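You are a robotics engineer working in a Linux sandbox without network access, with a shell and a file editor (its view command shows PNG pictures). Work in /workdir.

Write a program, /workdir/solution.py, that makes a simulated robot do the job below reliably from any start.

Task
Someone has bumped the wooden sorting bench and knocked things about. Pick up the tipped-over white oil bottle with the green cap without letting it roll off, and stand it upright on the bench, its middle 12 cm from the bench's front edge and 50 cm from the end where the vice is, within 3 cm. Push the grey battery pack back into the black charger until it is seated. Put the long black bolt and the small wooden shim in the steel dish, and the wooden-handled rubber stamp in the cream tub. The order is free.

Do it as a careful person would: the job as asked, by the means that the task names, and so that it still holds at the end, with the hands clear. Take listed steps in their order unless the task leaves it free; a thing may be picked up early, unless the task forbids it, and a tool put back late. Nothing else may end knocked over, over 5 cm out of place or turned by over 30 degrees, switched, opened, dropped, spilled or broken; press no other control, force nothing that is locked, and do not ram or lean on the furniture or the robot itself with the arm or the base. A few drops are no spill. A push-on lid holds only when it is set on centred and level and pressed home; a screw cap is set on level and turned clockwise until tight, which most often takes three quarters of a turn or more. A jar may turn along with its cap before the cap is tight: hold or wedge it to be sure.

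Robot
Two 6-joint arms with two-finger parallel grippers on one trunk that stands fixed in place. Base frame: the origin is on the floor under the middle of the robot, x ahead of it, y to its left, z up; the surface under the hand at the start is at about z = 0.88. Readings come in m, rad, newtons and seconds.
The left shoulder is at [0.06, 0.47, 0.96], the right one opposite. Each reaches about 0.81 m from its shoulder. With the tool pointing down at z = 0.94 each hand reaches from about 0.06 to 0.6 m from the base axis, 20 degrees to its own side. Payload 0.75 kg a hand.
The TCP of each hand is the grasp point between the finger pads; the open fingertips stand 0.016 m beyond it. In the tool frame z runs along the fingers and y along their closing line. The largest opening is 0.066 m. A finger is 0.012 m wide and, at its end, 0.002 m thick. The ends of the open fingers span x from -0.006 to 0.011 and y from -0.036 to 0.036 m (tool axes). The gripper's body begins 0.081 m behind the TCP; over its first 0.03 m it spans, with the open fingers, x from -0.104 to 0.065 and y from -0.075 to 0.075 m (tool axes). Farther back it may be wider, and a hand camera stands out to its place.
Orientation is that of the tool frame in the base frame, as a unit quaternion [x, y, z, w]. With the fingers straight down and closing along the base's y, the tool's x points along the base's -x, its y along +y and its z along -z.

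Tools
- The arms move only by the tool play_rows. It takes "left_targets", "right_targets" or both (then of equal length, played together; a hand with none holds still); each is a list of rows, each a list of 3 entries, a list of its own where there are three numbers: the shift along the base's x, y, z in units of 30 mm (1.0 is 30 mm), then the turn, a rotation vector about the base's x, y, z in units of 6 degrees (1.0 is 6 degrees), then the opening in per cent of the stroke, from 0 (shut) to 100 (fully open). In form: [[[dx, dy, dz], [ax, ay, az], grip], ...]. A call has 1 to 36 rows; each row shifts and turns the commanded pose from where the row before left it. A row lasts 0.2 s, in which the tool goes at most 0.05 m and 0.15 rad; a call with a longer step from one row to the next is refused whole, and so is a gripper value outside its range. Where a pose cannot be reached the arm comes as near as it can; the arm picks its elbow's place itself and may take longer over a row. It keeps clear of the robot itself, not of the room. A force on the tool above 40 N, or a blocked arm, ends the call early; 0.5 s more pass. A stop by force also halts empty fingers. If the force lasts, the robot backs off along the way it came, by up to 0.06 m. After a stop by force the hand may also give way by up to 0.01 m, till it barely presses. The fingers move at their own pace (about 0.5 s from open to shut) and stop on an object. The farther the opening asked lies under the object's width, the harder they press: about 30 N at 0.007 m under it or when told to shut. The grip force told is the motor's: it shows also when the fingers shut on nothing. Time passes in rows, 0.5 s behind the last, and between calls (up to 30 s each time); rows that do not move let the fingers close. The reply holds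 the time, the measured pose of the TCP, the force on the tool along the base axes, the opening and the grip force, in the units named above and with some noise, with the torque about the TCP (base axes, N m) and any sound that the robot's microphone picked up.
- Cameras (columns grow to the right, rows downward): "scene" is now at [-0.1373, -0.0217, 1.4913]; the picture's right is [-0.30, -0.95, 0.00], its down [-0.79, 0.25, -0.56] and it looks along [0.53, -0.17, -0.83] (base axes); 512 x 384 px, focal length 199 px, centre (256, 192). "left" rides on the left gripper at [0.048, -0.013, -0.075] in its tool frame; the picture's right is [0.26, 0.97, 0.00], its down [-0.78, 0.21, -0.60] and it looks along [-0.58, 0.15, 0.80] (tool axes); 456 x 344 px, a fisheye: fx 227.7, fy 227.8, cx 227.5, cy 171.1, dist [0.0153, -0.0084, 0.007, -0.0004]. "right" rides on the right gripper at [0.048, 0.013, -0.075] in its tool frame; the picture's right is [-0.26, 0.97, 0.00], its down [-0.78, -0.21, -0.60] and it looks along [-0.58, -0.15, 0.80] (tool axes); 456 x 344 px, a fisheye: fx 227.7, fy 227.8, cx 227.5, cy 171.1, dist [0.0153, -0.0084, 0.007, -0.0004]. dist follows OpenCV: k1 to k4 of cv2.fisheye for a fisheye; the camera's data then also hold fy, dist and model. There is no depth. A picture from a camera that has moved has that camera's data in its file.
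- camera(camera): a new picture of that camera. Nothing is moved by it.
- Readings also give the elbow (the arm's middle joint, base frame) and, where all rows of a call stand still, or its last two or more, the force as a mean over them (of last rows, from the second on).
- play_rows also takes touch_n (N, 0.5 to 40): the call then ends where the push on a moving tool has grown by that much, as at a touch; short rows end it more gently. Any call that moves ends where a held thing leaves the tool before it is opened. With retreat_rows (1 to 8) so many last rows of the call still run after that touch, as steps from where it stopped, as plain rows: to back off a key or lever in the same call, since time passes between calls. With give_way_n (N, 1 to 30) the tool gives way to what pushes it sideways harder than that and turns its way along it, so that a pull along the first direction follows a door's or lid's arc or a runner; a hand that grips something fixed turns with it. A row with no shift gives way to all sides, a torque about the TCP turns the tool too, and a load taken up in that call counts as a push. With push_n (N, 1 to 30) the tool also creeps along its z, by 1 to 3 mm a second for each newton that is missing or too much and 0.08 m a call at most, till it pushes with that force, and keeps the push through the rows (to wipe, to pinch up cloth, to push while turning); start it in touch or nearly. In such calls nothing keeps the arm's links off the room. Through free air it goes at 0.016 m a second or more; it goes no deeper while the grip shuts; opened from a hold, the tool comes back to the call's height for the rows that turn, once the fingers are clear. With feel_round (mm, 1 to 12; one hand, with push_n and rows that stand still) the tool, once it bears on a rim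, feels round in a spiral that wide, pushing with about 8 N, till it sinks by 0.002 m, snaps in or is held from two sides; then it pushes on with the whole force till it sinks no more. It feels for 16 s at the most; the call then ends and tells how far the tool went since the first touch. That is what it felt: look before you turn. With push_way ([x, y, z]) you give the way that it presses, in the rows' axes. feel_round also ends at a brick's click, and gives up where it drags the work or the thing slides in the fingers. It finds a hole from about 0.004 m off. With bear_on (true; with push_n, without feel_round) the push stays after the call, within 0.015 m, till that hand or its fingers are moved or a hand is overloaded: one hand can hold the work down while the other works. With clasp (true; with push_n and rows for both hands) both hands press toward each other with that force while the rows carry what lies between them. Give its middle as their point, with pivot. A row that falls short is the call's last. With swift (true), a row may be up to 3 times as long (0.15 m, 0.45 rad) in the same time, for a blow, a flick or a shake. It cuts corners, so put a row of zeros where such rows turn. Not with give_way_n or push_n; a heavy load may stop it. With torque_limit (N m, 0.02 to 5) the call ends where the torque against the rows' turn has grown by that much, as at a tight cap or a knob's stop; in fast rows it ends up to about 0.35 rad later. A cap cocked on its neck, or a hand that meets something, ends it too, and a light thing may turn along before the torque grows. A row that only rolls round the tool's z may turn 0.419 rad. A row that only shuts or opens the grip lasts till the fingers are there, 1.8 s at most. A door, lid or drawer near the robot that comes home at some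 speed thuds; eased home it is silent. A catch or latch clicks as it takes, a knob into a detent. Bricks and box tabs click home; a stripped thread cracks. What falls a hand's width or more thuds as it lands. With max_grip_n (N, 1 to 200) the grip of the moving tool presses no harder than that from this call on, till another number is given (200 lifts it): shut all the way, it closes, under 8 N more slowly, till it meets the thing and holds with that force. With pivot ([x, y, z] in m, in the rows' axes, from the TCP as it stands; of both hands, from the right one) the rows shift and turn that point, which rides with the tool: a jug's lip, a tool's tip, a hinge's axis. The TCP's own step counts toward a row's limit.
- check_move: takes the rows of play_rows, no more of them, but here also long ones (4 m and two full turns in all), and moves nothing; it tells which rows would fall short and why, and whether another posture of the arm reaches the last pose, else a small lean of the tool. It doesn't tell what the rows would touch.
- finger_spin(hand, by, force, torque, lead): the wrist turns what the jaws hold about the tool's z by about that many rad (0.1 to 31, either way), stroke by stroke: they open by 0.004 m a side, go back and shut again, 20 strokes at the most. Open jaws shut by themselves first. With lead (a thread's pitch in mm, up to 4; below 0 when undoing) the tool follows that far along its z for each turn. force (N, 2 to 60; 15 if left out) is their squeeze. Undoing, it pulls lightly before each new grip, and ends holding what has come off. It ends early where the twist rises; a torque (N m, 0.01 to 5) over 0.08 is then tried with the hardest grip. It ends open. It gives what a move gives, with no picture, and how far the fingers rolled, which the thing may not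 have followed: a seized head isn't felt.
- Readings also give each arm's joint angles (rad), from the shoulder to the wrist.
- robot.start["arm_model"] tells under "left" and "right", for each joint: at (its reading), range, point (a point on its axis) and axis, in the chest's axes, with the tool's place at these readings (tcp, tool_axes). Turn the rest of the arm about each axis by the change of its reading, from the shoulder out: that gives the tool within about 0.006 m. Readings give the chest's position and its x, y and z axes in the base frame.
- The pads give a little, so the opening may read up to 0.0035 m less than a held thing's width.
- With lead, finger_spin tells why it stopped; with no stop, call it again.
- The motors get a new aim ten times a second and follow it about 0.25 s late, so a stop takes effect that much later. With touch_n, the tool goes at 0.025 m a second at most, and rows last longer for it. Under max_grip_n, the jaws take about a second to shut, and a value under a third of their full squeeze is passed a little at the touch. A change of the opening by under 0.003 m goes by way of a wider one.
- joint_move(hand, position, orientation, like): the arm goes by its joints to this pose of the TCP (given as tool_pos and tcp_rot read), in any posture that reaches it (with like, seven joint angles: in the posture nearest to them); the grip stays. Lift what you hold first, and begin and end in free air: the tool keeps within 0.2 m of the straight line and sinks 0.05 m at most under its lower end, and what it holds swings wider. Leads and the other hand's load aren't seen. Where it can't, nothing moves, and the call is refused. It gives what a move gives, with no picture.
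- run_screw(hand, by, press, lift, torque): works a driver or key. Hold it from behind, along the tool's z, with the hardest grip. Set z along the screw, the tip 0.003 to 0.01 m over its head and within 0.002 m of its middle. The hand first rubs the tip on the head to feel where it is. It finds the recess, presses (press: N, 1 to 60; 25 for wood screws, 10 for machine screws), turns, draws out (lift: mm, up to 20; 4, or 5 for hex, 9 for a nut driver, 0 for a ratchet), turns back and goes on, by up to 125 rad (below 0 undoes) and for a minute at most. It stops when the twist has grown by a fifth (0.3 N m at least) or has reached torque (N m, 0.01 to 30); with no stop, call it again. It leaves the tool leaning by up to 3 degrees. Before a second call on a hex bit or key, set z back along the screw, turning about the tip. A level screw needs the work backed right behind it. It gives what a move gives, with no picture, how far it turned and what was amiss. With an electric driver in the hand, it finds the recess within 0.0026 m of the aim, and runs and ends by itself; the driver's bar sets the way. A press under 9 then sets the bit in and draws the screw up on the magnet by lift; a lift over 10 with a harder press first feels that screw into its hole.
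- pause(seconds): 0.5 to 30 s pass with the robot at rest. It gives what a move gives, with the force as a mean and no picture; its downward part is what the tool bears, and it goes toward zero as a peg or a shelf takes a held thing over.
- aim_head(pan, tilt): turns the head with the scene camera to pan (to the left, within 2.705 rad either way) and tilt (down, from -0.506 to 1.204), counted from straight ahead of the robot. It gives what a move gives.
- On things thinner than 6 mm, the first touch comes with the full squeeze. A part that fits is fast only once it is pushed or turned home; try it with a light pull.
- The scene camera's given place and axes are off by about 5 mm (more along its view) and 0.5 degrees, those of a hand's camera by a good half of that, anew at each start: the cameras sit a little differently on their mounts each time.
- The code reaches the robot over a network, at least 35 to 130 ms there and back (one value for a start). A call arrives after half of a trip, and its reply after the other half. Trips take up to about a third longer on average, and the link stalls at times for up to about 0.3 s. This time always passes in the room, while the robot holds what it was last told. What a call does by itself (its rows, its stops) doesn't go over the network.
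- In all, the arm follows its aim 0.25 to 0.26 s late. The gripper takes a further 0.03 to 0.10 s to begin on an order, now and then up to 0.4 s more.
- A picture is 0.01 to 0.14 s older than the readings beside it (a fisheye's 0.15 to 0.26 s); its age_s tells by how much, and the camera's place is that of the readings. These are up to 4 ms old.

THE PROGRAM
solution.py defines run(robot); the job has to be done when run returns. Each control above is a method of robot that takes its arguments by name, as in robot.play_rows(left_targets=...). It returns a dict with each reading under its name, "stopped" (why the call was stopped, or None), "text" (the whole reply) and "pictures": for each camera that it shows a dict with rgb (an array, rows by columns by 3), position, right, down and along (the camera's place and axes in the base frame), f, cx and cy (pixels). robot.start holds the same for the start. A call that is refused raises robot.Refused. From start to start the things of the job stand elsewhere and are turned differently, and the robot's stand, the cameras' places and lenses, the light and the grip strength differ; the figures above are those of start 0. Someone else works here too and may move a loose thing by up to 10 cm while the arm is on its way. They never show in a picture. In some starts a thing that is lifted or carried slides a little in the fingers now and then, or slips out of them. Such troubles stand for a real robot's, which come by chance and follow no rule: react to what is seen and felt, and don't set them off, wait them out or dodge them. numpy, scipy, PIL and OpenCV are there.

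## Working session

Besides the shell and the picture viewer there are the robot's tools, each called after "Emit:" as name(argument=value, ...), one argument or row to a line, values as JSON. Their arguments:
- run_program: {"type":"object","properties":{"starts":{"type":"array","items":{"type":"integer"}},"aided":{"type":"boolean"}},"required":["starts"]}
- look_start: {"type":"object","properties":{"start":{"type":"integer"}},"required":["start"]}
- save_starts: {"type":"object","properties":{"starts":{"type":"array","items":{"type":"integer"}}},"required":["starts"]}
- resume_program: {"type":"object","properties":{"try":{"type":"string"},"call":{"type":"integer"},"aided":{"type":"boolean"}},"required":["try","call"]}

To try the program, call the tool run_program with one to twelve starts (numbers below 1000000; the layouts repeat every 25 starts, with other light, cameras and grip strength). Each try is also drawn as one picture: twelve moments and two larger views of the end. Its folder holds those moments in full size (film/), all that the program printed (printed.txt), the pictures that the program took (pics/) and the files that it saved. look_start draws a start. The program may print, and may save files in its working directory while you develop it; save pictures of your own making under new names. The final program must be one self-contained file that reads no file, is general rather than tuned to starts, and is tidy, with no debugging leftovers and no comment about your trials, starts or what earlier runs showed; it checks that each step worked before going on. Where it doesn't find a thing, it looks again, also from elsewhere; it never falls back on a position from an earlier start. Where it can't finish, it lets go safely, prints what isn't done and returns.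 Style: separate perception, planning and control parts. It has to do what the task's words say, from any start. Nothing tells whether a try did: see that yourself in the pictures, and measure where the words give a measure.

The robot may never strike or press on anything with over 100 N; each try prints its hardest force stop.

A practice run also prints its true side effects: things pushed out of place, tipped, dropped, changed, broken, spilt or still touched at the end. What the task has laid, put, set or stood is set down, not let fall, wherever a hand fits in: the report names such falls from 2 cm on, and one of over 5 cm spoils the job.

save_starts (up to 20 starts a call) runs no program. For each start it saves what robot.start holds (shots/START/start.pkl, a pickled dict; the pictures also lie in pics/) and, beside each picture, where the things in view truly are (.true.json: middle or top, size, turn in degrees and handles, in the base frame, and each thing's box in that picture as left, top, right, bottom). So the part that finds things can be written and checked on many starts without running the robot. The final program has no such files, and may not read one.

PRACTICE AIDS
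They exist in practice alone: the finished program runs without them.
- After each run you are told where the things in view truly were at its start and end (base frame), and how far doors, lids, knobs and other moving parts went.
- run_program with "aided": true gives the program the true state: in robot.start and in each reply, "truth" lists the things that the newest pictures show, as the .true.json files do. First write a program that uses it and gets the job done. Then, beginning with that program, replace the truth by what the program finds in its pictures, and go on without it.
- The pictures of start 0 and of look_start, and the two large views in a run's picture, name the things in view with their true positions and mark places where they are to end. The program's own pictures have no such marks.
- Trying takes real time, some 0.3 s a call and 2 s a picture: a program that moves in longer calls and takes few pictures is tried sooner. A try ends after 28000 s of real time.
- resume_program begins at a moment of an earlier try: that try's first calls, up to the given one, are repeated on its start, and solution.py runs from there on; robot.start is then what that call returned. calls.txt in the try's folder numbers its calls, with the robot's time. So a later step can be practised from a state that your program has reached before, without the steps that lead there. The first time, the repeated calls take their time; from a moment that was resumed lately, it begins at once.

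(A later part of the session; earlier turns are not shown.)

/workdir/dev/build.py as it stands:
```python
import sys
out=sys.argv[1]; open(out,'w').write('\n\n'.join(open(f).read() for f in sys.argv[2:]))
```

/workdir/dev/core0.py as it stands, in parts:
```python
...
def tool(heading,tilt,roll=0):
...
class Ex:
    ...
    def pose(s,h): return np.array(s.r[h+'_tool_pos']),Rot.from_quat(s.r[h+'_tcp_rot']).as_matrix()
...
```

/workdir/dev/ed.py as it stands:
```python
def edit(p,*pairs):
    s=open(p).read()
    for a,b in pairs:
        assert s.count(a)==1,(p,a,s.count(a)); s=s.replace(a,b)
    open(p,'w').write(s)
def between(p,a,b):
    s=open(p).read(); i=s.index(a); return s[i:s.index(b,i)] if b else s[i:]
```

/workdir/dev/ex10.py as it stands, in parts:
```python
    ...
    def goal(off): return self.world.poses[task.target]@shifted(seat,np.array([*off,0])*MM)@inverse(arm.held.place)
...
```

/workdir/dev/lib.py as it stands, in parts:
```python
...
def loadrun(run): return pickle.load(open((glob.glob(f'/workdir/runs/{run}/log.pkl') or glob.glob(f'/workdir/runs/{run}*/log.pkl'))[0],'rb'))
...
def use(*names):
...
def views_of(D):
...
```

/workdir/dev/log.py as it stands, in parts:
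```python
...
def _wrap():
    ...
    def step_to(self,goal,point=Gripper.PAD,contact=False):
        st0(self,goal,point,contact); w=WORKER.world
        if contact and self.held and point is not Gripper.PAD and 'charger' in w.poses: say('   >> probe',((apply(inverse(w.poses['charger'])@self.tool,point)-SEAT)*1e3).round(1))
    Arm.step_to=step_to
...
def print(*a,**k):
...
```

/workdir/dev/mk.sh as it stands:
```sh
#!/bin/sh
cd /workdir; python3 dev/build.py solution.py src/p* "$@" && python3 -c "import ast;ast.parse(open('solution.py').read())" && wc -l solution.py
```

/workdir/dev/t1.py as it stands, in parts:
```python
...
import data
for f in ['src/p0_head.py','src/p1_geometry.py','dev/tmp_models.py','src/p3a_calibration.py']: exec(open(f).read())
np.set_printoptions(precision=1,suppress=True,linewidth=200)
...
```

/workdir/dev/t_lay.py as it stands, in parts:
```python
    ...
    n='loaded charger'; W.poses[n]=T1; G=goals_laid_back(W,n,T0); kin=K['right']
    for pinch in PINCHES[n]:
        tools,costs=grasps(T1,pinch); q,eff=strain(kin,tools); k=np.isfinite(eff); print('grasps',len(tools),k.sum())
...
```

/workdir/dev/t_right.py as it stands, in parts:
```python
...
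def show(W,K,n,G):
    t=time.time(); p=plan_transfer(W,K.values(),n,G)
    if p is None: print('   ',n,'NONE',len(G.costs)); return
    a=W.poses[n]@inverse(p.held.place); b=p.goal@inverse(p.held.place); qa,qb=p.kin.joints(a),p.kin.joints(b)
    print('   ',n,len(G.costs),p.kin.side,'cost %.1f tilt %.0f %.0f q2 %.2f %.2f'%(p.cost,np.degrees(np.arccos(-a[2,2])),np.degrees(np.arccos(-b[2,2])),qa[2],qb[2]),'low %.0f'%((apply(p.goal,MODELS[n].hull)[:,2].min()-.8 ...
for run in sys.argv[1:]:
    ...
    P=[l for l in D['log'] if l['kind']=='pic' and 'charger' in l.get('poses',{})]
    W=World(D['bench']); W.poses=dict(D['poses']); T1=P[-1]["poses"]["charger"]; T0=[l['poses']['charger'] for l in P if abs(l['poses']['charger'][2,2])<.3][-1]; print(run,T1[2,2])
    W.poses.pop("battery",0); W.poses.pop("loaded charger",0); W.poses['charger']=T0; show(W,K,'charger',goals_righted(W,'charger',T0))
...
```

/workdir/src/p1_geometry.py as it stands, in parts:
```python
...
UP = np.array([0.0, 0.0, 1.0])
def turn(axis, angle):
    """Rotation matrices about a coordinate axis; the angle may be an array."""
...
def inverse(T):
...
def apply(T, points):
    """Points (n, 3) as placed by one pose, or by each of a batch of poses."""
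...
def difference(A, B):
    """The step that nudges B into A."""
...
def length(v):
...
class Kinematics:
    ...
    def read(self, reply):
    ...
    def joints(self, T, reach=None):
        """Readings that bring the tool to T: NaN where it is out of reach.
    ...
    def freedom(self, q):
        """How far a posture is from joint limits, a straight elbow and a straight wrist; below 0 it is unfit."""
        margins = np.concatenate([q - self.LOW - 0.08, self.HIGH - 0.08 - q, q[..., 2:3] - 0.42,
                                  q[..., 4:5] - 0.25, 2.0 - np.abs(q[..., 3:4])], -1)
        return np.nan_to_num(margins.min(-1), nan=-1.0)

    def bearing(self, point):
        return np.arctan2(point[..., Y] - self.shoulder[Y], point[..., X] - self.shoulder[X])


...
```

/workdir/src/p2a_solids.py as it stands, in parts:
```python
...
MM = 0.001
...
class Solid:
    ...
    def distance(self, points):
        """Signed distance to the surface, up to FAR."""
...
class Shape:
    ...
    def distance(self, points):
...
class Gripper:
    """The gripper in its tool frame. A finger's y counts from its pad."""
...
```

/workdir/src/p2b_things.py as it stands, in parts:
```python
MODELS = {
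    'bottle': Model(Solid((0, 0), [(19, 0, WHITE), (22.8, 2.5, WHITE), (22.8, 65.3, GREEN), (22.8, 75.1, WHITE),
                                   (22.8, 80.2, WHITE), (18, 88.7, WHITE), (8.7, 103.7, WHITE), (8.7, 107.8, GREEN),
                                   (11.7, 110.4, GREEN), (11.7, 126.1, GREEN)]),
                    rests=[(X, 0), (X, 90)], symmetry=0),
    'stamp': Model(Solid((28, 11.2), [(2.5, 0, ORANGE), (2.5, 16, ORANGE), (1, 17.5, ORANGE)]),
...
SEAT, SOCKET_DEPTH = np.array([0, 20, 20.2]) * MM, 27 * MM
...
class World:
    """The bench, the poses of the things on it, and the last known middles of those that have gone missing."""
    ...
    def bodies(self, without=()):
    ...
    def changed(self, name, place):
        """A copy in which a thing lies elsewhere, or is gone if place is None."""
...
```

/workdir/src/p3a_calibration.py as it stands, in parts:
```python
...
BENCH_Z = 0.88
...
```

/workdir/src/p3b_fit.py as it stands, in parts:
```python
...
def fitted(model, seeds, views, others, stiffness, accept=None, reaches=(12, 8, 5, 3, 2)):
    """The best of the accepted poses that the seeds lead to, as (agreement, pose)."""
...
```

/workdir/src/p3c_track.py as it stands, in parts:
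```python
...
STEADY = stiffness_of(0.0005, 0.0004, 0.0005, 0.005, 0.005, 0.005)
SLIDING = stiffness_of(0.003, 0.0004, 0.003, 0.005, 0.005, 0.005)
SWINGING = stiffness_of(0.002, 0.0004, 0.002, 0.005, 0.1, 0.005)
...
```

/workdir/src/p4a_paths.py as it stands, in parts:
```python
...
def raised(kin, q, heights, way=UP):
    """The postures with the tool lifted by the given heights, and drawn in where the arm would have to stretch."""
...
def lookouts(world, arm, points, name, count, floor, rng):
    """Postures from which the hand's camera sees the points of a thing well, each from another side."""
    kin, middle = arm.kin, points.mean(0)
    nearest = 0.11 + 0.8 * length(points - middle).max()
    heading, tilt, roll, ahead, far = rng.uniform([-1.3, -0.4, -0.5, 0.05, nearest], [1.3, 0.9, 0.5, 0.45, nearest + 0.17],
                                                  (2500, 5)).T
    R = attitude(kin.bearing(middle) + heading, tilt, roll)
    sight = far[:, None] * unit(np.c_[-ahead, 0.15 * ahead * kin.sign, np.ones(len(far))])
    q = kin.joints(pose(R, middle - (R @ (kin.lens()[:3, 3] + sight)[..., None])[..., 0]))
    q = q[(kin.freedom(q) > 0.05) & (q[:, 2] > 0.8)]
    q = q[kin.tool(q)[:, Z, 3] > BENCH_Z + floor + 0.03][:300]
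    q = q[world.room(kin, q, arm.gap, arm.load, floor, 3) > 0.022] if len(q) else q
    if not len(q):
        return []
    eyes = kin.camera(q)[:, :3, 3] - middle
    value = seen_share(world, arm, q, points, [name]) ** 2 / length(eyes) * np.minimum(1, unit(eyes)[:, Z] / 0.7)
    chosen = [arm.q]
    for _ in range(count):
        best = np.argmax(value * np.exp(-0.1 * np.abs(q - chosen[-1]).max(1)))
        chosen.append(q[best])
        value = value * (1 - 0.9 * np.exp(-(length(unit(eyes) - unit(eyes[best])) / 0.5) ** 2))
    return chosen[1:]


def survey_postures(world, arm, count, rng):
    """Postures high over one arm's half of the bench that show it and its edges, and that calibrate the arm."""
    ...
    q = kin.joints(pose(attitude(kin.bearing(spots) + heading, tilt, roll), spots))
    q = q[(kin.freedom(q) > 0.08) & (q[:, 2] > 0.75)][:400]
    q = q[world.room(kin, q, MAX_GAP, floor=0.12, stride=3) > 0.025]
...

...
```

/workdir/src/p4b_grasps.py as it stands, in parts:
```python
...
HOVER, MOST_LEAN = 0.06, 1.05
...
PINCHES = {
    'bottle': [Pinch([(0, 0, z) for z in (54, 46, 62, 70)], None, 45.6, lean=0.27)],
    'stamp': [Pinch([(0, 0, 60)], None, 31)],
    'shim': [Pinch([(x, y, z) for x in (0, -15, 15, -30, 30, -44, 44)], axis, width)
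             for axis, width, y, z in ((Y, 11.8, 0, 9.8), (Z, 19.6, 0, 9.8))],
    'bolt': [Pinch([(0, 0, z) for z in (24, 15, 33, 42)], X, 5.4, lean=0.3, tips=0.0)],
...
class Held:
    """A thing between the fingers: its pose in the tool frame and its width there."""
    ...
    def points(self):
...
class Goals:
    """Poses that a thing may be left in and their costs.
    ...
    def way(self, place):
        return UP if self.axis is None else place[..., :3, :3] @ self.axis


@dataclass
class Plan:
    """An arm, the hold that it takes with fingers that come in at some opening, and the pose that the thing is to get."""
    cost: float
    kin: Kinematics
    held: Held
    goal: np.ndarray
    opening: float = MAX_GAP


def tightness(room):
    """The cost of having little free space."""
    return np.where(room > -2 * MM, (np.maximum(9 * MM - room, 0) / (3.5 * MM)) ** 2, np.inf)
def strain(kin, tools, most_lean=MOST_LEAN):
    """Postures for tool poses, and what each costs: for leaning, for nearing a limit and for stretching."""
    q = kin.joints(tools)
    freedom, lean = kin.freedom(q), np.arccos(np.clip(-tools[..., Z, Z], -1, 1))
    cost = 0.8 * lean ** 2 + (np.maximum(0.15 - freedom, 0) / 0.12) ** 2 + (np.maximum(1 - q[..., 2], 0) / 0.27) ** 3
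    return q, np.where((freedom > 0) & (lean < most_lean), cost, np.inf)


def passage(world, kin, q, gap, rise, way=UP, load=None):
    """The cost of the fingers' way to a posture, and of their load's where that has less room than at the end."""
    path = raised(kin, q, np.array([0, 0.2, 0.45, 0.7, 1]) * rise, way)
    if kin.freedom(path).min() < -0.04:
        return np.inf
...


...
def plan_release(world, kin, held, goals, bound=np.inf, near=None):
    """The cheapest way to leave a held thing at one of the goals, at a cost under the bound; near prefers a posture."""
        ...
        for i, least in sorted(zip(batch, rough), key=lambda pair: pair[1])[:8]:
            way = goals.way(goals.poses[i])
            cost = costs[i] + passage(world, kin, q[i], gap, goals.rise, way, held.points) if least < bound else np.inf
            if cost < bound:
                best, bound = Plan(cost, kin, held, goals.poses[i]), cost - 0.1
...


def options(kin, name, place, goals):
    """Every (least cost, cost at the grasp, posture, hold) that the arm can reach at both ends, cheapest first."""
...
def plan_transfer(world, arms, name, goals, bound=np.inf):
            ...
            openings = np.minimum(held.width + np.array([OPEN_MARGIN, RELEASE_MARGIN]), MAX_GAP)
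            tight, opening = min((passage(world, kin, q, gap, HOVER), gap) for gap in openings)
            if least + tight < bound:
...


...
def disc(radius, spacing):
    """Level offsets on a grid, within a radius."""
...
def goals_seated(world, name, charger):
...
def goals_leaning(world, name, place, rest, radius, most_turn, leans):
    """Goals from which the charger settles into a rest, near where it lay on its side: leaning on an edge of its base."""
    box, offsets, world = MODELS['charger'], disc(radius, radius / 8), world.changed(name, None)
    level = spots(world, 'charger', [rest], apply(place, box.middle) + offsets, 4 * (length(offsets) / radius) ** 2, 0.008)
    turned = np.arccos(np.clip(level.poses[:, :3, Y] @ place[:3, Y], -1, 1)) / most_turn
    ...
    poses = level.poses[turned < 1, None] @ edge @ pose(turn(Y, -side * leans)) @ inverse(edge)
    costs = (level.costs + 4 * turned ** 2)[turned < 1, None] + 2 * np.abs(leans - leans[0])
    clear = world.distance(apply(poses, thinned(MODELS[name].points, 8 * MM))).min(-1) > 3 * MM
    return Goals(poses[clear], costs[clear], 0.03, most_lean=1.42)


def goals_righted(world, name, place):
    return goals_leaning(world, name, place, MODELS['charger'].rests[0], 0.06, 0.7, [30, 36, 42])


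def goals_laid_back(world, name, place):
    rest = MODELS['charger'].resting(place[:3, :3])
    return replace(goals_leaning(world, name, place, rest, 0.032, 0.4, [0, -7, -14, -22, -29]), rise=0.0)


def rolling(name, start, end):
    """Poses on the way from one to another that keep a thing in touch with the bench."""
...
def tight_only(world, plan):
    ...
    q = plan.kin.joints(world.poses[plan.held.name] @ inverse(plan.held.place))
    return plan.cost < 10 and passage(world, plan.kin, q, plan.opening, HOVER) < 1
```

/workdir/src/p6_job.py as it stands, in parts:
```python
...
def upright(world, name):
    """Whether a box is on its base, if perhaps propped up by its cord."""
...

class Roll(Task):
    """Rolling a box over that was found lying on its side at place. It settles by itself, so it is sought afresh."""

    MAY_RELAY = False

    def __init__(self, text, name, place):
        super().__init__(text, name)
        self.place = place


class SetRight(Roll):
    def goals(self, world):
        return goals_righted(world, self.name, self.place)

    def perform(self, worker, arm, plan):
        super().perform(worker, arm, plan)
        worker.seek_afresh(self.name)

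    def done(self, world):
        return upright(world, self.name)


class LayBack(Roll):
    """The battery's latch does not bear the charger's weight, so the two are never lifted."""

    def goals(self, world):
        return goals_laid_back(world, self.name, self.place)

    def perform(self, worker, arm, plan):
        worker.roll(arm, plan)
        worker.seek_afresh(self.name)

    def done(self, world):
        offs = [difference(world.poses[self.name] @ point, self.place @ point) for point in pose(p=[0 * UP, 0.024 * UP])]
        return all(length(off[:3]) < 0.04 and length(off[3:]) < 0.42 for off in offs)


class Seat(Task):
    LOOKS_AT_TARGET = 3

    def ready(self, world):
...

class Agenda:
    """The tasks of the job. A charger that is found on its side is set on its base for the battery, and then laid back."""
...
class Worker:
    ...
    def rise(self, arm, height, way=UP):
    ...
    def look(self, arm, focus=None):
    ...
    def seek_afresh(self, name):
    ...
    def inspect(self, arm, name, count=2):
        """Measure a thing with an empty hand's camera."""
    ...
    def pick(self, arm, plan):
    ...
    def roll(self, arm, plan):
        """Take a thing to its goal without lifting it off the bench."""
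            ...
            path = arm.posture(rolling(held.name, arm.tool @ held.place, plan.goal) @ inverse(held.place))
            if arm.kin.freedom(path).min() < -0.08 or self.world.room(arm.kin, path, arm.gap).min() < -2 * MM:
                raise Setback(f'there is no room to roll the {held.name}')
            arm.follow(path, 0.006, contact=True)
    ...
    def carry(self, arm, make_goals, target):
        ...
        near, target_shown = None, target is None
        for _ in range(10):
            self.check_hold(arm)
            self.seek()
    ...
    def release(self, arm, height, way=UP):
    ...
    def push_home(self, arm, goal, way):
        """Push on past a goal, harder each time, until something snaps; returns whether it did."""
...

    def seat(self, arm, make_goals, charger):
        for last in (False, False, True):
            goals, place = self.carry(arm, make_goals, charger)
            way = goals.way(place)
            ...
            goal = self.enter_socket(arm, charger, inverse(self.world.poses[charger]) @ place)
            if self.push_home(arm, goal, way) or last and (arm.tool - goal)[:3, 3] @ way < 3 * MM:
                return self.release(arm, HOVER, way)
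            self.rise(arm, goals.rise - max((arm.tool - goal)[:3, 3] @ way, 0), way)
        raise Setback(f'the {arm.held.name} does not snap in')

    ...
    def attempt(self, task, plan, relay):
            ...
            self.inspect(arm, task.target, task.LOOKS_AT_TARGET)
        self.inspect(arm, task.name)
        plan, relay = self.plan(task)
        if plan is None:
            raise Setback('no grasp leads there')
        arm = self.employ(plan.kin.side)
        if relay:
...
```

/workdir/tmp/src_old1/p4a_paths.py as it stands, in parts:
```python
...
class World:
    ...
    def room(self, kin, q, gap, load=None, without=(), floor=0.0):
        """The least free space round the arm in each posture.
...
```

```bash
cd /workdir; sed -i "s/say('   >> probe'/say('   probe'/" dev/log.py; cat > dev/t_swing.py <<'EOF'
exec(open('/workdir/dev/lib.py').read()); use('p0','p1','p2','p3','p4')
for run in sys.argv[1:]:
    D=loadrun(run); P=[l for l in D['log'] if l['kind']=='pic']; idx=[i for i,l in enumerate(P) if l['held0'] and l['held0'][0]=='battery' and l.get('focus')=='charger']
    K,V=views_of(dict(D,log=[P[i] for i in idx])); m=MODELS['battery']; print(run)
    for i,v in zip(idx,V):
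        l=v.log; held=Held(*l['held0']); W=World(D['bench']); W.poses=l['poses']; others=W.bodies(); tool=v.tool
        t=[t for t in l['truth'] if t['name']=='spare battery pack']; axes=np.kron(np.eye(2),tool[:3,:3]); s='#%d true t%s est t%.0f |'%(i,t[0]['tilt'] if t else '?',np.degrees(np.arccos((tool@held.place)[2,2])))
        for swing,st in [(0,STEADY),(0,SLIDING)]+[(a,SWINGING) for a in(-.25,-.1,0,.1,.25)]:
            piv=pose(p=Gripper.PAD)
            sc,pl=fitted(m,[tool@piv@pose(turn(Y,swing))@inverse(piv)@held.place],[v],others,axes@st@axes.T,reaches=(5,3,2,1.5))
            if pl is not None:
                mv=difference(inverse(tool)@pl@inverse(held.place),np.eye(4)); s+=' %.2f(%+.0f t%.0f)'%(sc,np.degrees(mv[4]),np.degrees(np.arccos(pl[2,2])))
        print(s,flush=True)
EOF
python3 dev/t_swing.py 019_start54 019_start29 017_start20 017_start22 017_start23 017_start24 019_start35 019_start60
```

```text
019_start54
#129 true t2 est t3 | 0.57(-0 t3) 0.61(-0 t3) 0.47(-4 t2) 0.62(-3 t1) 0.64(-3 t1) 0.64(-3 t1) 0.42(+8 t11)
#130 true t3 est t3 | 0.47(-0 t3) 0.51(-0 t3) 0.45(-5 t2) 0.47(-4 t2) 0.49(-3 t1) 0.48(-3 t1) 0.42(+13 t16)
#131 true t8 est t3 | 0.44(+0 t3) 0.49(-0 t3) 0.27(-10 t7) 0.39(-2 t2) 0.46(-1 t2) 0.47(+4 t7) 0.36(+14 t17)
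#132 true t11 est t3 | 0.39(+0 t3) 0.44(+0 t3) 0.27(-12 t9) 0.45(+3 t6) 0.47(+5 t7) 0.48(+7 t9) 0.46(+7 t10)
#133 true t14 est t3 | 0.20(+0 t3) 0.38(+0 t3) 0.19(-18 t15) 0.27(-9 t6) 0.42(+6 t9) 0.43(+7 t10) 0.41(+9 t12)
#134 true t14 est t3 | 0.38(+0 t3) 0.38(+0 t3) 0.27(-10 t8) 0.37(+2 t4) 0.43(+5 t8) 0.43(+6 t8) 0.24(+13 t15)
#135 true t14 est t3 | 0.36(+0 t3) 0.36(+0 t3) 0.27(-10 t8) 0.36(+2 t5) 0.40(+5 t8) 0.42(+6 t9) 0.42(+9 t12)
#136 true t15 est t3 | 0.36(+0 t3) 0.37(+0 t3) 0.26(-11 t8) 0.34(+2 t5) 0.38(+5 t8) 0.37(+6 t9) 0.39(+9 t12)
#137 true t15 est t3 | 0.36(+0 t3) 0.36(+0 t3) 0.27(-10 t8) 0.35(+2 t5) 0.38(+4 t7) 0.36(+6 t9) 0.40(+9 t12)
#138 true t15 est t3 | 0.37(+0 t3) 0.35(+0 t3) 0.26(-11 t9) 0.36(+2 t4) 0.38(+5 t8) 0.36(+7 t9) 0.44(+9 t12)
#139 true t16 est t3 | 0.34(+0 t3) 0.33(+0 t3) 0.26(-11 t8) 0.33(+2 t5) 0.36(+6 t9) 0.36(+7 t9) 0.43(+9 t12)
#151 true t1 est t3 | 0.32(-0 t3) 0.47(-0 t3) 0.63(-7 t4) 0.62(-6 t4) 0.60(-6 t4) 0.32(+0 t3) 0.21(+20 t23)
#152 true t5 est t2 | 0.59(+0 t2) 0.59(+0 t2) 0.47(-1 t1) 0.58(-0 t2) 0.60(+0 t2) 0.58(+0 t3) 0.28(+15 t17)
#153 true t5 est t2 | 0.47(+0 t2) 0.47(+0 t2) 0.43(-1 t1) 0.45(-0 t2) 0.48(+0 t3) 0.48(+1 t3) 0.34(+15 t18)
019_start29
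#80 true t26 est t27 | 0.46(-0 t27) 0.48(-0 t27) 0.39(-8 t28) 0.45(-2 t27) 0.47(-1 t27) 0.48(-1 t27) 0.43(+1 t27)
#81 true t27 est t27 | 0.43(-0 t27) 0.45(-0 t27) 0.38(-7 t28) 0.42(-3 t27) 0.42(-2 t27) 0.45(-1 t27) 0.43(+4 t27)
#82 true t27 est t27 | 0.46(+0 t27) 0.47(+0 t27) 0.33(-10 t29) 0.47(-0 t27) 0.49(+1 t27) 0.47(+1 t27) 0.31(+11 t29)
#83 true t27 est t27 | 0.54(+0 t27) 0.54(+0 t27) 0.36(-10 t29) 0.54(-0 t27) 0.58(+1 t27) 0.55(+2 t27) 0.54(+3 t27)
#98 true t8 est t8 | 0.60(-0 t8) 0.60(-0 t8) 0.47(-5 t3) 0.58(-2 t6) 0.60(-1 t7) 0.60(-1 t7) 0.38(+6 t14)
#99 true t7 est t7 | 0.54(-0 t7) 0.52(-0 t7) 0.44(-4 t3) 0.54(-2 t6) 0.55(-1 t6) 0.54(-0 t7) 0.32(+8 t15)
#110 true t9 est t8 | 0.28(+0 t8) 0.28(+0 t8) 0.20(-8 t4) 0.26(-0 t8) 0.28(+0 t8) 0.29(+4 t12) 0.25(+7 t14)
#115 true t31 est t9 | 0.11(-0 t9) 0.13(-0 t9) 0.17(-12 t10) 0.16(-14 t11) 0.20(-12 t10) 0.16(+10 t17) 0.16(+23 t29)
#116 true t31 est t9 | 0.12(-0 t9) 0.12(-0 t9) 0.18(-12 t10) 0.19(-15 t12) 0.19(-12 t10) 0.15(+10 t17) 0.18(+22 t28)
#117 true t31 est t9 | 0.11(-0 t9) 0.12(-0 t9) 0.18(-12 t10) 0.16(-14 t11) 0.19(-12 t10) 0.15(+11 t17) 0.17(+23 t29)
#118 true t31 est t9 | 0.13(+0 t9) 0.16(-0 t9) 0.18(-12 t10) 0.18(-14 t11) 0.20(-11 t9) 0.19(+10 t16) 0.18(+17 t23)
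#119 true t31 est t9 | 0.14(-0 t9) 0.14(+0 t9) 0.19(-12 t10) 0.19(-14 t12) 0.21(-13 t11) 0.17(+8 t15) 0.24(+19 t25)
#120 true t31 est t8 | 0.13(-0 t8) 0.12(-0 t9) 0.18(-12 t10) 0.17(-15 t12) 0.19(-11 t9) 0.17(+11 t17) 0.19(+16 t22)
#121 true t31 est t8 | 0.10(-0 t8) 0.10(-0 t8) 0.19(-12 t10) 0.24(-17 t14) 0.17(-11 t9) 0.15(+11 t17) 0.15(+16 t22)
#122 true t31 est t9 | 0.12(-0 t9) 0.19(+0 t9) 0.18(-12 t10) 0.20(-14 t11) 0.19(-11 t9) 0.24(+13 t20) 0.26(+24 t30)
#123 true t31 est t8 | 0.10(-0 t8) 0.14(-0 t8) 0.20(-12 t10) 0.16(-12 t9) 0.17(-11 t9) 0.14(+9 t15) 0.17(+23 t29)
#124 true t31 est t8 | 0.12(-0 t8) 0.12(-0 t8) 0.19(-12 t10) 0.16(-13 t11) 0.18(-12 t10) 0.15(+11 t17) 0.18(+16 t22)
#125 true t31 est t8 | 0.13(-0 t8) 0.15(-0 t8) 0.19(-12 t10) 0.19(-14 t12) 0.20(-12 t10) 0.16(+8 t15) 0.19(+24 t30)
#136 true t7 est t8 | 0.58(-0 t8) 0.64(-0 t8) 0.66(-5 t6) 0.67(-5 t6) 0.66(-5 t6) 0.66(-5 t6) 0.24(+13 t18)
#137 true t7 est t8 | 0.48(-0 t8) 0.50(-0 t8) 0.44(-6 t6) 0.52(-5 t6) 0.50(-3 t6) 0.51(-1 t7) 0.52(+3 t10)
#138 true t7 est t8 | 0.49(-0 t8) 0.47(-0 t8) 0.46(-6 t7) 0.51(-5 t7) 0.49(-3 t7) 0.47(-3 t7) 0.25(+12 t18)
#139 true t6 est t7 | 0.48(-0 t7) 0.45(-0 t7) 0.46(-6 t6) 0.49(-6 t6) 0.49(-4 t6) 0.47(-3 t6) 0.39(+5 t11)
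017_start20
#59 true t1 est t1 | 0.47(-0 t1) 0.49(-0 t1) 0.48(-2 t1) 0.51(-2 t1) 0.50(-2 t1) 0.48(-2 t0) 0.41(+10 t12)
#60 true t1 est t1 | 0.42(-0 t1) 0.42(-0 t1) 0.44(-3 t2) 0.46(-2 t1) 0.45(-2 t1) 0.44(-1 t0) 0.40(+12 t13)
017_start22
#60 true t0 est t1 | 0.56(-0 t1) 0.57(-0 t1) 0.52(-4 t3) 0.60(-2 t1) 0.61(-1 t1) 0.59(-1 t0) 0.50(+1 t2)
#61 true t0 est t1 | 0.53(-0 t1) 0.54(-0 t1) 0.50(-4 t4) 0.57(-2 t1) 0.57(-1 t1) 0.55(-1 t0) 0.53(+3 t4)
017_start23
#62 true t0 est t1 | 0.53(-0 t1) 0.53(-0 t1) 0.53(-4 t4) 0.56(-2 t2) 0.59(-2 t1) 0.59(-1 t1) 0.38(+10 t10)
#63 true t0 est t0 | 0.51(-0 t0) 0.50(-0 t0) 0.54(-4 t4) 0.55(-3 t2) 0.58(-2 t1) 0.58(-1 t1) 0.45(+2 t3)
017_start24
#58 true t1 est t1 | 0.55(+0 t1) 0.54(-0 t1) 0.52(-6 t6) 0.54(-1 t2) 0.52(-1 t1) 0.56(-0 t1) 0.53(+1 t2)
#59 true t1 est t1 | 0.57(+0 t1) 0.56(-0 t1) 0.53(-6 t6) 0.57(-1 t1) 0.54(-1 t1) 0.56(-0 t1) 0.56(+1 t1)
019_start35
#82 true t23 est t23 | 0.52(-0 t23) 0.52(-0 t23) 0.50(-6 t24) 0.54(-2 t23) 0.53(-2 t23) 0.53(-1 t23) 0.52(+0 t23)
#83 true t23 est t23 | 0.51(-0 t23) 0.51(-0 t23) 0.43(-6 t24) 0.49(-2 t23) 0.51(-1 t23) 0.53(-1 t23) 0.46(+4 t24)
019_start60
#86 true t23 est t23 | 0.45(-0 t23) 0.47(-0 t23) 0.44(-7 t24) 0.46(-2 t23) 0.49(-1 t23) 0.49(-0 t23) 0.37(+12 t26)
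#87 true t23 est t24 | 0.44(-0 t24) 0.45(-0 t24) 0.41(-8 t25) 0.43(-2 t24) 0.46(-1 t24) 0.44(-0 t24) 0.42(+3 t24)
```

```bash
cd /workdir; cp -r src tmp/src_019; grep -n "passage(\|freedom(" src/*.py | cut -c1-170; python3 - <<'EOF'
exec(open('dev/ed.py').read())
edit('src/p1_geometry.py',
("2.0 - np.abs(q[..., 3:4])","2.55 - np.abs(q[..., 3:4])"),
("""    def bearing(self, point):""","""    def ease(self, q):
        \"\"\"As freedom, for postures in which the forearm need not be rolled far.\"\"\"
        return np.minimum(self.freedom(q), np.nan_to_num(1.75 - np.abs(q[..., 3])))

    def bearing(self, point):"""))
edit('src/p4a_paths.py',
("q = q[(kin.freedom(q) > 0.05) & (q[:, 2] > 0.8)]","q = q[(kin.ease(q) > 0.05) & (q[:, 2] > 0.8)]"),
("q = q[(kin.freedom(q) > 0.08) & (q[:, 2] > 0.75)][:400]","q = q[(kin.ease(q) > 0.08) & (q[:, 2] > 0.75)][:400]"))
edit('src/p4b_grasps.py',
("""        return UP if self.axis is None else place[..., :3, :3] @ self.axis
""","""        return UP if self.axis is None else place[..., :3, :3] @ self.axis

    def approach(self, kin, q, held, place):
        \"\"\"The postures on the last part of the way to one of the goals, counted back from q.\"\"\"
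        return straight(kin, q, self.rise, self.way(place))


@dataclass
class RolledGoals(Goals):
    \"\"\"Goals to which a thing is rolled from its start, in touch with the bench.\"\"\"
    start: np.ndarray | None = None

    def approach(self, kin, q, held, place):
        return kin.joints(rolling(held.name, place, self.start) @ inverse(held.place))
"""),
("""    cost = 0.8 * lean ** 2 + (np.maximum(0.15 - freedom, 0) / 0.12) ** 2 + (np.maximum(1 - q[..., 2], 0) / 0.27) ** 3
""","""    cost = 0.8 * lean ** 2 + (np.maximum(0.15 - freedom, 0) / 0.12) ** 2 + (np.maximum(1 - q[..., 2], 0) / 0.27) ** 3
    cost += np.maximum(np.abs(q[..., 3]) - 1.6, 0) / 0.25
"""),
("for leaning, for nearing a limit and for stretching.","for leaning, nearing a limit, stretching and twisting."),
("""def passage(world, kin, q, gap, rise, way=UP, load=None):
    \"\"\"The cost of the fingers' way to a posture, and of their load's where that has less room than at the end.\"\"\"
    path = raised(kin, q, np.array([0, 0.2, 0.45, 0.7, 1]) * rise, way)
""","""def straight(kin, q, rise=HOVER, way=UP):
    return raised(kin, q, np.array([0, 0.2, 0.45, 0.7, 1]) * rise, way)


def passage(world, kin, path, gap, load=None):
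    \"\"\"The cost of the fingers' way to a path's first posture, and of their load's where it has less room than there.\"\"\"
"""),
("""            way = goals.way(goals.poses[i])
            cost = costs[i] + passage(world, kin, q[i], gap, goals.rise, way, held.points) if least < bound else np.inf
""","""            if least >= bound:
                break
            cost = costs[i] + passage(world, kin, goals.approach(kin, q[i], held, goals.poses[i]), gap, held.points)
"""),
("passage(world, kin, q, gap, HOVER), gap)","passage(world, kin, straight(kin, q), gap), gap)"),
("passage(world, plan.kin, q, plan.opening, HOVER) < 1","passage(world, plan.kin, straight(plan.kin, q), plan.opening) < 1"),
("""    box, offsets, world = MODELS['charger'], disc(radius, radius / 8), world.changed(name, None)
""","""    box, offsets = MODELS['charger'], disc(radius, radius / 8)
    start, world = world.poses[name], world.changed(name, None)
"""),
("    return Goals(poses[clear], costs[clear], 0.03, most_lean=1.42)","    return RolledGoals(poses[clear], costs[clear], 0.0, most_lean=1.42, start=start)"),
("    return replace(goals_leaning(world, name, place, rest, 0.032, 0.4, [0, -7, -14, -22, -29]), rise=0.0)","    return goals_leaning(world, name, place, rest, 0.032, 0.4, [0, -7, -14, -22, -29])"))
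p='src/p6_job.py'; s=open(p).read()
a=s.index("class Roll(Task):"); b=s.index("class Agenda:")
s=s[:a]+'''class Roll(Task):
    """Rolling the charger over, which was found lying on its side at place.

    It is never lifted: its cord would twist it in the fingers, and the battery's latch does not bear its weight.
    It settles by itself, so it is sought afresh.
    """

    MAY_RELAY = False

    def __init__(self, text, name, place):
        super().__init__(text, name)
        self.place = place

    def perform(self, worker, arm, plan):
        worker.roll(arm, plan)
        worker.seek_afresh(self.name)


class SetRight(Roll):
    def goals(self, world):
        return goals_righted(world, self.name, self.place)

    def done(self, world):
        return upright(world, self.name)


class LayBack(Roll):
    def goals(self, world):
        return goals_laid_back(world, self.name, self.place)

    def done(self, world):
        offs = [difference(world.poses[self.name] @ point, self.place @ point) for point in pose(p=[0 * UP, 0.024 * UP])]
        return all(length(off[:3]) < 0.04 and length(off[3:]) < 0.42 for off in offs)


class Seat(Task):
    LOOKS_AT_TARGET = 3
    snapped = False

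    def ready(self, world):
        return super().ready(world) and upright(world, self.target)

    def goals(self, world):
        return goals_seated(world, self.name, self.target)

    def perform(self, worker, arm, plan):
        self.snapped = False
        worker.pick(arm, plan)
        self.snapped = worker.seat(arm, self.goals, self.target)

    def done(self, world):
        """The pictures must show it seated; once the latch has been heard, they need not be so exact."""
        place = inverse(world.poses[self.target]) @ world.poses[self.name]
        aside, above = (10 * MM, 6 * MM) if self.snapped else (5 * MM, 2.5 * MM)
        return place[Z, Z] > 0.97 and length(place[:2, 3] - SEAT[:2]) < aside and place[Z, 3] < SEAT[Z] + above


'''+s[b:]
open(p,'w').write(s)
edit(p,
("""            if arm.kin.freedom(path).min() < -0.08 or self.world.room(arm.kin, path, arm.gap).min() < -2 * MM:
""","""            if arm.kin.freedom(path).min() < -0.08 or self.world.room(arm.kin, path, arm.gap).min() < -Gripper.BODY_MARGIN:
"""),
("""        for _ in range(10):
            self.look(arm, charger)""","""        for _ in range(6):
            self.look(arm, charger)"""),
("""    def seat(self, arm, make_goals, charger):
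""","""    def seat(self, arm, make_goals, charger):
        \"\"\"Put the held thing into the socket and let go; returns whether it was heard to snap in.\"\"\"
"""),
("""            if self.push_home(arm, goal, way) or last and (arm.tool - goal)[:3, 3] @ way < 3 * MM:
                return self.release(arm, HOVER, way)
            self.rise(arm, goals.rise - max((arm.tool - goal)[:3, 3] @ way, 0), way)
""","""            snapped = self.push_home(arm, goal, way)
            height = max((arm.tool - goal)[:3, 3] @ way, 0)
            if snapped or last and height < 3 * MM:
                self.release(arm, HOVER, way)
                return snapped
            self.rise(arm, goals.rise - height, way)
"""),
("""        self.inspect(arm, task.name)
        plan, relay = self.plan(task)
""","""        self.inspect(arm, task.name)
        if task.done(self.world):
            return
        plan, relay = self.plan(task)
"""))
s=open('dev/t_right.py').read()
s=s.replace("'pinch',inverse(p.held.place)[:3,3]*1e3,","'q3 %.2f %.2f'%(qa[3],qb[3]),'path room %.0f q4 %.2f'%(1e3*W.changed(n,None).room(p.kin,G.approach(p.kin,qb,p.held,p.goal),p.held.width).min(),G.approach(p.kin,qb,p.held,p.goal)[:,4].min()),")
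s=s.replace("T0=[l['poses']['charger'] for l in P if abs(l['poses']['charger'][2,2])<.3][-1]","T0=P[0]['poses']['charger']")
open('dev/t_right.py','w').write(s)
EOF
python3 dev/t_right.py 019_start29 019_start35 019_start54 019_start60 015_start4
```

```text
src/p1_geometry.py:162:    def freedom(self, q):
src/p4a_paths.py:23:            room = np.where(kin.freedom(q) > -0.08, world.room(kin, np.nan_to_num(q), gap, load, floor, 3), -1)
src/p4a_paths.py:30:    if np.isnan(path).any() or kin.freedom(path).min() < min(-0.08, kin.freedom(start)):
src/p4a_paths.py:53:    q = q[(kin.freedom(q) > 0.05) & (q[:, 2] > 0.8)]
src/p4a_paths.py:75:    q = q[(kin.freedom(q) > 0.08) & (q[:, 2] > 0.75)][:400]
src/p4b_grasps.py:85:    freedom, lean = kin.freedom(q), np.arccos(np.clip(-tools[..., Z, Z], -1, 1))
src/p4b_grasps.py:90:def passage(world, kin, q, gap, rise, way=UP, load=None):
src/p4b_grasps.py:93:    if kin.freedom(path).min() < -0.04:
src/p4b_grasps.py:142:            cost = costs[i] + passage(world, kin, q[i], gap, goals.rise, way, held.points) if least < bound else np.inf
src/p4b_grasps.py:172:            tight, opening = min((passage(world, kin, q, gap, HOVER), gap) for gap in openings)
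src/p4b_grasps.py:297:    return plan.cost < 10 and passage(world, plan.kin, q, plan.opening, HOVER) < 1
src/p5_control.py:127:        if not self.kin.freedom(goal_q) > -0.08:
src/p6_job.py:324:            if arm.kin.freedom(path).min() < -0.08 or self.world.room(arm.kin, path, arm.gap).min() < -2 * MM:
src/p6_job.py:487:                arm.follow(path[:max(np.argmin(free & (arm.kin.freedom(path) > -0.08)), 1)], contact=True)
019_start29 0.9913756248664356
    charger 117 right cost 11.3 tilt 40 63 q2 1.30 0.90 low 1 room 9 18 t 5.2 off [ -20.32    9.32  -16.66 -910.74  358.75  197.9 ] q3 -0.58 -1.09 path room 18 q4 0.84
    loaded charger 324 right cost 10.9 tilt 21 66 q2 0.80 1.53 low 2 room 5 2 t 1.7 off [  -9.61   32.86   -3.01 -476.98  173.45  253.75] q3 0.29 1.45 path room 2 q4 0.93
019_start35 0.9181385125037823
    charger 319 right cost 14.4 tilt 55 67 q2 1.21 0.77 low 1 room 9 18 t 4.3 off [   8.32   -0.32  -13.53 -790.82  332.56  230.87] q3 -1.01 -1.18 path room 18 q4 0.90
    loaded charger 835 right cost 6.2 tilt 25 63 q2 0.79 1.40 low 2 room 6 8 t 0.3 off [  17.42   28.66   -3.79 -441.1   248.16   -5.06] q3 0.29 1.35 path room 8 q4 0.74
019_start54 0.9992488534742756
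    charger 114 right cost 11.7 tilt 40 67 q2 1.27 0.84 low 0 room 9 7 t 4.4 off [  -27.3     11.52   -21.02 -1010.43   396.65   197.37] q3 -0.56 -1.15 path room 7 q4 0.85
    loaded charger 358 right cost 18.7 tilt 25 66 q2 0.57 1.79 low 2 room 6 -1 t 2.3 off [   0.93   33.02   -3.96 -448.37  234.84   -1.18] q3 0.41 1.86 path room -1 q4 0.57
019_start60 0.9172798611669929
    charger 297 right cost 18.0 tilt 40 59 q2 0.98 0.88 low 1 room 9 28 t 4.6 off [  -4.14   -0.62  -13.81 -824.59  223.57  481.75] q3 -0.60 -1.04 path room 28 q4 1.06
    loaded charger 705 right cost 6.9 tilt 25 62 q2 0.74 1.39 low 1 room 6 9 t 0.2 off [  17.44   32.59   -4.91 -440.3   249.61   -3.14] q3 0.31 1.33 path room 9 q4 0.74
015_start4 0.8890363446646259
    charger 94 right cost 13.4 tilt 55 67 q2 1.48 0.87 low 1 room 9 18 t 5.0 off [ -16.06   15.39  -12.95 -746.83  426.52  -40.77] q3 -1.10 -1.16 path room 18 q4 0.72
    loaded charger 261 right cost 10.2 tilt 31 64 q2 0.93 1.64 low 2 room 6 6 t 0.2 off [  -3.     36.91   -2.8  -447.49  236.42   -6.54] q3 0.53 1.49 path room 6 q4 0.77
```

```bash
cd /workdir; python3 - <<'EOF'
exec(open('dev/ed.py').read())
edit('src/p4b_grasps.py',
("""    def approach(self, kin, q, held, place):
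        \"\"\"The postures on the last part of the way to one of the goals, counted back from q.\"\"\"
        return straight(kin, q, self.rise, self.way(place))
""","""    def approach(self, world, kin, q, gap, held, place):
        \"\"\"The cost of the last part of the way to one of the goals, at which the arm has the posture q.\"\"\"
        return passage(world, kin, straight(kin, q, self.rise, self.way(place)), gap, held.points)
"""),
("""    def approach(self, kin, q, held, place):
        return kin.joints(rolling(held.name, place, self.start) @ inverse(held.place))
""","""    def approach(self, world, kin, q, gap, held, place):
        return passage(world, kin, kin.joints(rolling(held.name, place, self.start) @ inverse(held.place)), gap)
"""),
("""            cost = costs[i] + passage(world, kin, goals.approach(kin, q[i], held, goals.poses[i]), gap, held.points)
""","""            cost = costs[i] + goals.approach(world, kin, q[i], gap, held, goals.poses[i])
"""))
s=open('dev/t_right.py').read()
s=s.replace("G.approach(p.kin,qb,p.held,p.goal)","p.kin.joints(rolling(n,p.goal,G.start)@inverse(p.held.place))")
open('dev/t_right.py','w').write(s)
s=open('dev/t_lay.py').read()
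s=s[:s.index("    for pinch in PINCHES[n]:")].replace("T0=[l['poses']['charger'] for l in P if abs(l['poses']['charger'][2,2])<.3][-1]","T0=P[0]['poses']['charger']")+'''    E=W.changed(n,None)
    for least,cost,q,held in options(kin,n,T1,G):
        p=plan_release(E,kin,held,G); a=kin.tool(q)
        s='least %.1f grasp %.1f tight %.1f lean %.0f q %s'%(least,cost,passage(W,kin,straight(kin,q),.066),np.degrees(np.arccos(-a[2,2])),q)
        if p:
            qb=kin.joints(p.goal@inverse(held.place)); i=np.argmin(np.abs(G.poses-p.goal).sum((1,2)))
            pts,ex=Gripper.points(kin,held.width+.012); w=apply(kin.tool(qb),pts); d=E.distance(w)-ex; h=w[:,2]-BENCH_Z-ex
            s+=' -> %.1f goal %.1f q %s room %.0f at %s bench %.0f'%(p.cost,G.costs[i],qb,d.min()*1e3,pts[d.argmin()]*1e3,h.min()*1e3)
        print(s)
'''
open('dev/t_lay.py','w').write(s)
EOF
python3 dev/t_right.py 019_start29 019_start35 019_start54 019_start60 015_start4 | grep "  charger"; python3 dev/t_lay.py 019_start54
```

```text
    charger 117 right cost 3.7 tilt 40 63 q2 1.30 0.90 low 1 room 9 18 t 0.0 off [ -20.32    9.32  -16.66 -910.74  358.75  197.9 ] q3 -0.58 -1.09 path room 18 q4 0.84
    charger 319 right cost 4.4 tilt 55 67 q2 1.21 0.93 low 1 room 9 18 t 0.1 off [ -14.18    7.18  -13.53 -790.82  332.56  230.87] q3 -1.01 -1.21 path room 18 q4 0.90
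    charger 114 right cost 3.8 tilt 45 65 q2 1.32 0.92 low 1 room 9 14 t 0.0 off [ -12.88    9.36  -17.57 -912.71  358.55  201.61] q3 -0.71 -1.15 path room 14 q4 0.78
    charger 297 right cost 4.5 tilt 55 67 q2 1.20 0.94 low 1 room 9 18 t 0.0 off [ -14.25    7.22  -13.81 -782.12  326.68  235.97] q3 -1.01 -1.21 path room 18 q4 0.91
    charger 94 right cost 4.6 tilt 45 65 q2 1.36 1.00 low 1 room 9 15 t 0.2 off [ -20.46   16.89  -16.15 -895.26  364.09  200.32] q3 -0.74 -1.14 path room 15 q4 0.79
019_start54
[[-0.02 -0.89 -0.46  0.68]
 [-0.03  0.46 -0.89 -0.38]
 [ 1.   -0.   -0.04  0.92]
 [ 0.    0.    0.    1.  ]]
[[-0.89 -0.45  0.01  0.68]
 [ 0.45 -0.89  0.04 -0.35]
 [-0.    0.04  1.    0.89]
 [ 0.    0.    0.    1.  ]]
bench [0.23 0.34 0.88] shoulder [ 0.06 -0.47  0.96]
least 5.7 grasp 0.6 tight 0.5 lean 35 q [-0.    0.78  0.82  0.6   1.28  1.92]
least 5.8 grasp 0.8 tight 1.1 lean 35 q [ 0.    0.79  0.79  0.59  1.3  -1.2 ] -> 18.0 goal 4.3 q [ 0.05  0.4   1.86  2.37  0.44 -1.26] room -2 at [ 24. -76. -73.] bench 16
least 5.9 grasp 1.4 tight 1.9 lean 30 q [0.02 0.82 0.72 0.5  1.37 2.  ]
least 6.3 grasp 0.5 tight 1.0 lean 40 q [-0.02  0.76  0.89  0.69  1.23 -1.28]
least 6.4 grasp 0.4 tight 0.4 lean 40 q [-0.03  0.75  0.91  0.7   1.22  1.84]
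least 6.4 grasp 2.0 tight 1.9 lean 30 q [ 0.03  0.84  0.67  0.49  1.38 -1.12] -> 14.3 goal 3.3 q [-0.14  0.52  1.62  1.62  0.79 -0.72] room -2 at [ 24. -76. -73.] bench 18
least 7.3 grasp 0.5 tight 0.8 lean 45 q [-0.04  0.74  0.96  0.8   1.18 -1.38]
least 7.4 grasp 0.5 tight 0.2 lean 45 q [-0.05  0.73  0.99  0.81  1.17  1.75]
least 8.4 grasp 0.6 tight 0.7 lean 50 q [-0.06  0.73  1.03  0.92  1.14 -1.47]
least 8.5 grasp 4.2 tight 1.9 lean 25 q [0.04 0.88 0.57 0.41 1.47 2.07] -> 12.4 goal 3.3 q [-0.15  0.55  1.57  1.51  0.87  2.51] room -1 at [-24.  76. -73.] bench 19
least 8.7 grasp 0.6 tight 0.1 lean 50 q [-0.07  0.72  1.05  0.93  1.14  1.65]
least 9.7 grasp 0.7 tight 0.1 lean 55 q [-0.09  0.72  1.11  1.04  1.12  1.55]
least 9.8 grasp 0.7 tight 0.5 lean 55 q [-0.08  0.72  1.09  1.04  1.12 -1.58]
least 10.7 grasp 6.5 tight 1.9 lean 25 q [ 0.05  0.91  0.51  0.41  1.5  -1.05] -> 10.4 goal 2.3 q [-0.05  0.43  1.77  1.83  0.58 -0.79] room 0 at [ 24. -76. -73.] bench 20
```

```bash
cd /workdir; python3 - <<'EOF'
exec(open('dev/ed.py').read())
edit('src/p4b_grasps.py',
("disc(radius, radius / 8)","disc(1.6 * radius, radius / 7)"),
("[0, -7, -14, -22, -29]","[0, -7, -14, -22, -29, -35]"),
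("costs = (level.costs + 4 * turned ** 2)[turned < 1, None] + 2 * np.abs(leans - leans[0])","costs = (level.costs + 4 * turned ** 2)[turned < 1, None] + (np.abs(leans - leans[0]) / 0.45) ** 3"),
("[30, 36, 42]","[24, 30, 36]"))
EOF
python3 dev/t_right.py 019_start29 019_start35 019_start54 019_start60 015_start4
```

```text
019_start29 0.9913756248664356
    charger 595 right cost 4.2 tilt 45 65 q2 1.37 1.03 low 1 room 9 15 t 0.2 off [ -21.4    14.68  -16.66 -910.74  358.75  197.9 ] q3 -0.73 -1.15 path room 15 q4 0.77
    loaded charger 945 right cost 6.4 tilt 21 60 q2 0.86 1.73 low 2 room 6 14 t 0.1 off [  -3.18   38.48   -5.07 -541.92  281.91   -2.93] q3 0.29 1.53 path room 14 q4 0.53
019_start35 0.9181385125037823
    charger 1176 right cost 4.4 tilt 55 70 q2 1.19 0.80 low 1 room 9 10 t 0.1 off [ -13.51    6.47  -16.72 -888.04  372.03  226.25] q3 -1.00 -1.24 path room 10 q4 0.90
    loaded charger 2159 right cost 6.5 tilt 25 63 q2 0.79 1.42 low 2 room 6 8 t 0.2 off [  14.     30.37   -3.79 -441.1   248.16   -5.06] q3 0.29 1.36 path room 8 q4 0.74
019_start54 0.9992488534742756
    charger 598 right cost 4.2 tilt 45 65 q2 1.37 0.98 low 1 room 9 14 t 0.2 off [ -12.88   14.71  -17.57 -912.71  358.55  201.61] q3 -0.73 -1.15 path room 14 q4 0.77
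    loaded charger 1012 right cost 7.8 tilt 35 64 q2 0.82 1.72 low 2 room 7 6 t 0.1 off [  -5.35   33.49   -6.01 -575.08  210.95  252.17] q3 0.60 1.66 path room 6 q4 0.61
019_start60 0.9172798611669929
    charger 1114 right cost 5.0 tilt 55 70 q2 1.20 0.79 low 1 room 9 7 t 0.2 off [  -5.01    6.51  -17.   -879.27  366.36  231.55] q3 -1.01 -1.24 path room 7 q4 0.91
    loaded charger 2022 right cost 7.3 tilt 25 62 q2 0.74 1.39 low 1 room 6 9 t 0.3 off [  18.58   30.31   -4.91 -440.3   249.61   -3.14] q3 0.31 1.33 path room 9 q4 0.74
015_start4 0.8890363446646259
    charger 559 right cost 4.2 tilt 45 65 q2 1.30 0.94 low 1 room 9 15 t 0.2 off [ -21.53   14.74  -16.15 -895.26  364.09  200.32] q3 -0.71 -1.14 path room 15 q4 0.79
    loaded charger 859 right cost 10.8 tilt 31 64 q2 0.93 1.65 low 2 room 6 6 t 0.2 off [  -4.71   35.2    -2.8  -447.49  236.42   -6.54] q3 0.53 1.50 path room 6 q4 0.77
```

```bash
cd /workdir; python3 - <<'EOF'
exec(open('dev/ed.py').read())
edit('src/p4b_grasps.py',
("(np.abs(leans - leans[0]) / 0.45) ** 3","3 * np.abs(leans - leans[0])"),
("[24, 30, 36]","[30, 36, 42]"))
EOF
python3 dev/t_right.py 019_start29 019_start35 019_start54 019_start60 015_start4; dev/mk.sh dev/log.py
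```

```text
019_start29 0.9913756248664356
    charger 544 right cost 4.5 tilt 45 65 q2 1.37 1.03 low 1 room 9 15 t 0.3 off [ -21.4    14.68  -16.66 -910.74  358.75  197.9 ] q3 -0.73 -1.15 path room 15 q4 0.77
    loaded charger 945 right cost 5.7 tilt 21 60 q2 0.86 1.73 low 2 room 6 14 t 0.1 off [  -3.18   38.48   -5.07 -541.92  281.91   -2.93] q3 0.29 1.53 path room 14 q4 0.53
019_start35 0.9181385125037823
    charger 1115 right cost 4.6 tilt 55 67 q2 1.21 0.88 low 1 room 9 18 t 0.1 off [  -5.61    3.97  -13.53 -790.82  332.56  230.87] q3 -1.01 -1.20 path room 18 q4 0.90
    loaded charger 2159 right cost 6.6 tilt 25 63 q2 0.79 1.42 low 2 room 6 8 t 0.2 off [  14.     30.37   -3.79 -441.1   248.16   -5.06] q3 0.29 1.36 path room 8 q4 0.74
019_start54 0.9992488534742756
    charger 549 right cost 4.4 tilt 45 65 q2 1.37 0.98 low 1 room 9 14 t 0.1 off [ -12.88   14.71  -17.57 -912.71  358.55  201.61] q3 -0.73 -1.15 path room 14 q4 0.77
    loaded charger 1012 right cost 7.1 tilt 35 64 q2 0.82 1.72 low 2 room 7 6 t 0.1 off [  -5.35   33.49   -6.01 -575.08  210.95  252.17] q3 0.60 1.66 path room 6 q4 0.61
019_start60 0.9172798611669929
    charger 1060 right cost 4.9 tilt 40 67 q2 0.94 0.86 low 0 room 9 7 t 0.1 off [  -20.21    -0.08   -20.45 -1028.93   277.24   463.33] q3 -0.59 -1.19 path room 7 q4 1.08
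    loaded charger 2022 right cost 7.4 tilt 25 62 q2 0.74 1.39 low 1 room 6 9 t 0.2 off [  18.58   30.31   -4.91 -440.3   249.61   -3.14] q3 0.31 1.33 path room 9 q4 0.74
015_start4 0.8890363446646259
    charger 537 right cost 4.5 tilt 45 65 q2 1.36 1.02 low 1 room 9 15 t 0.1 off [ -21.53   14.74  -16.15 -895.26  364.09  200.32] q3 -0.74 -1.15 path room 15 q4 0.79
    loaded charger 859 right cost 10.4 tilt 31 58 q2 0.93 1.59 low 2 room 6 20 t 0.1 off [  -3.04   38.31   -4.9  -540.07  285.33   -7.89] q3 0.53 1.29 path room 20 q4 0.72
2494 solution.py
```

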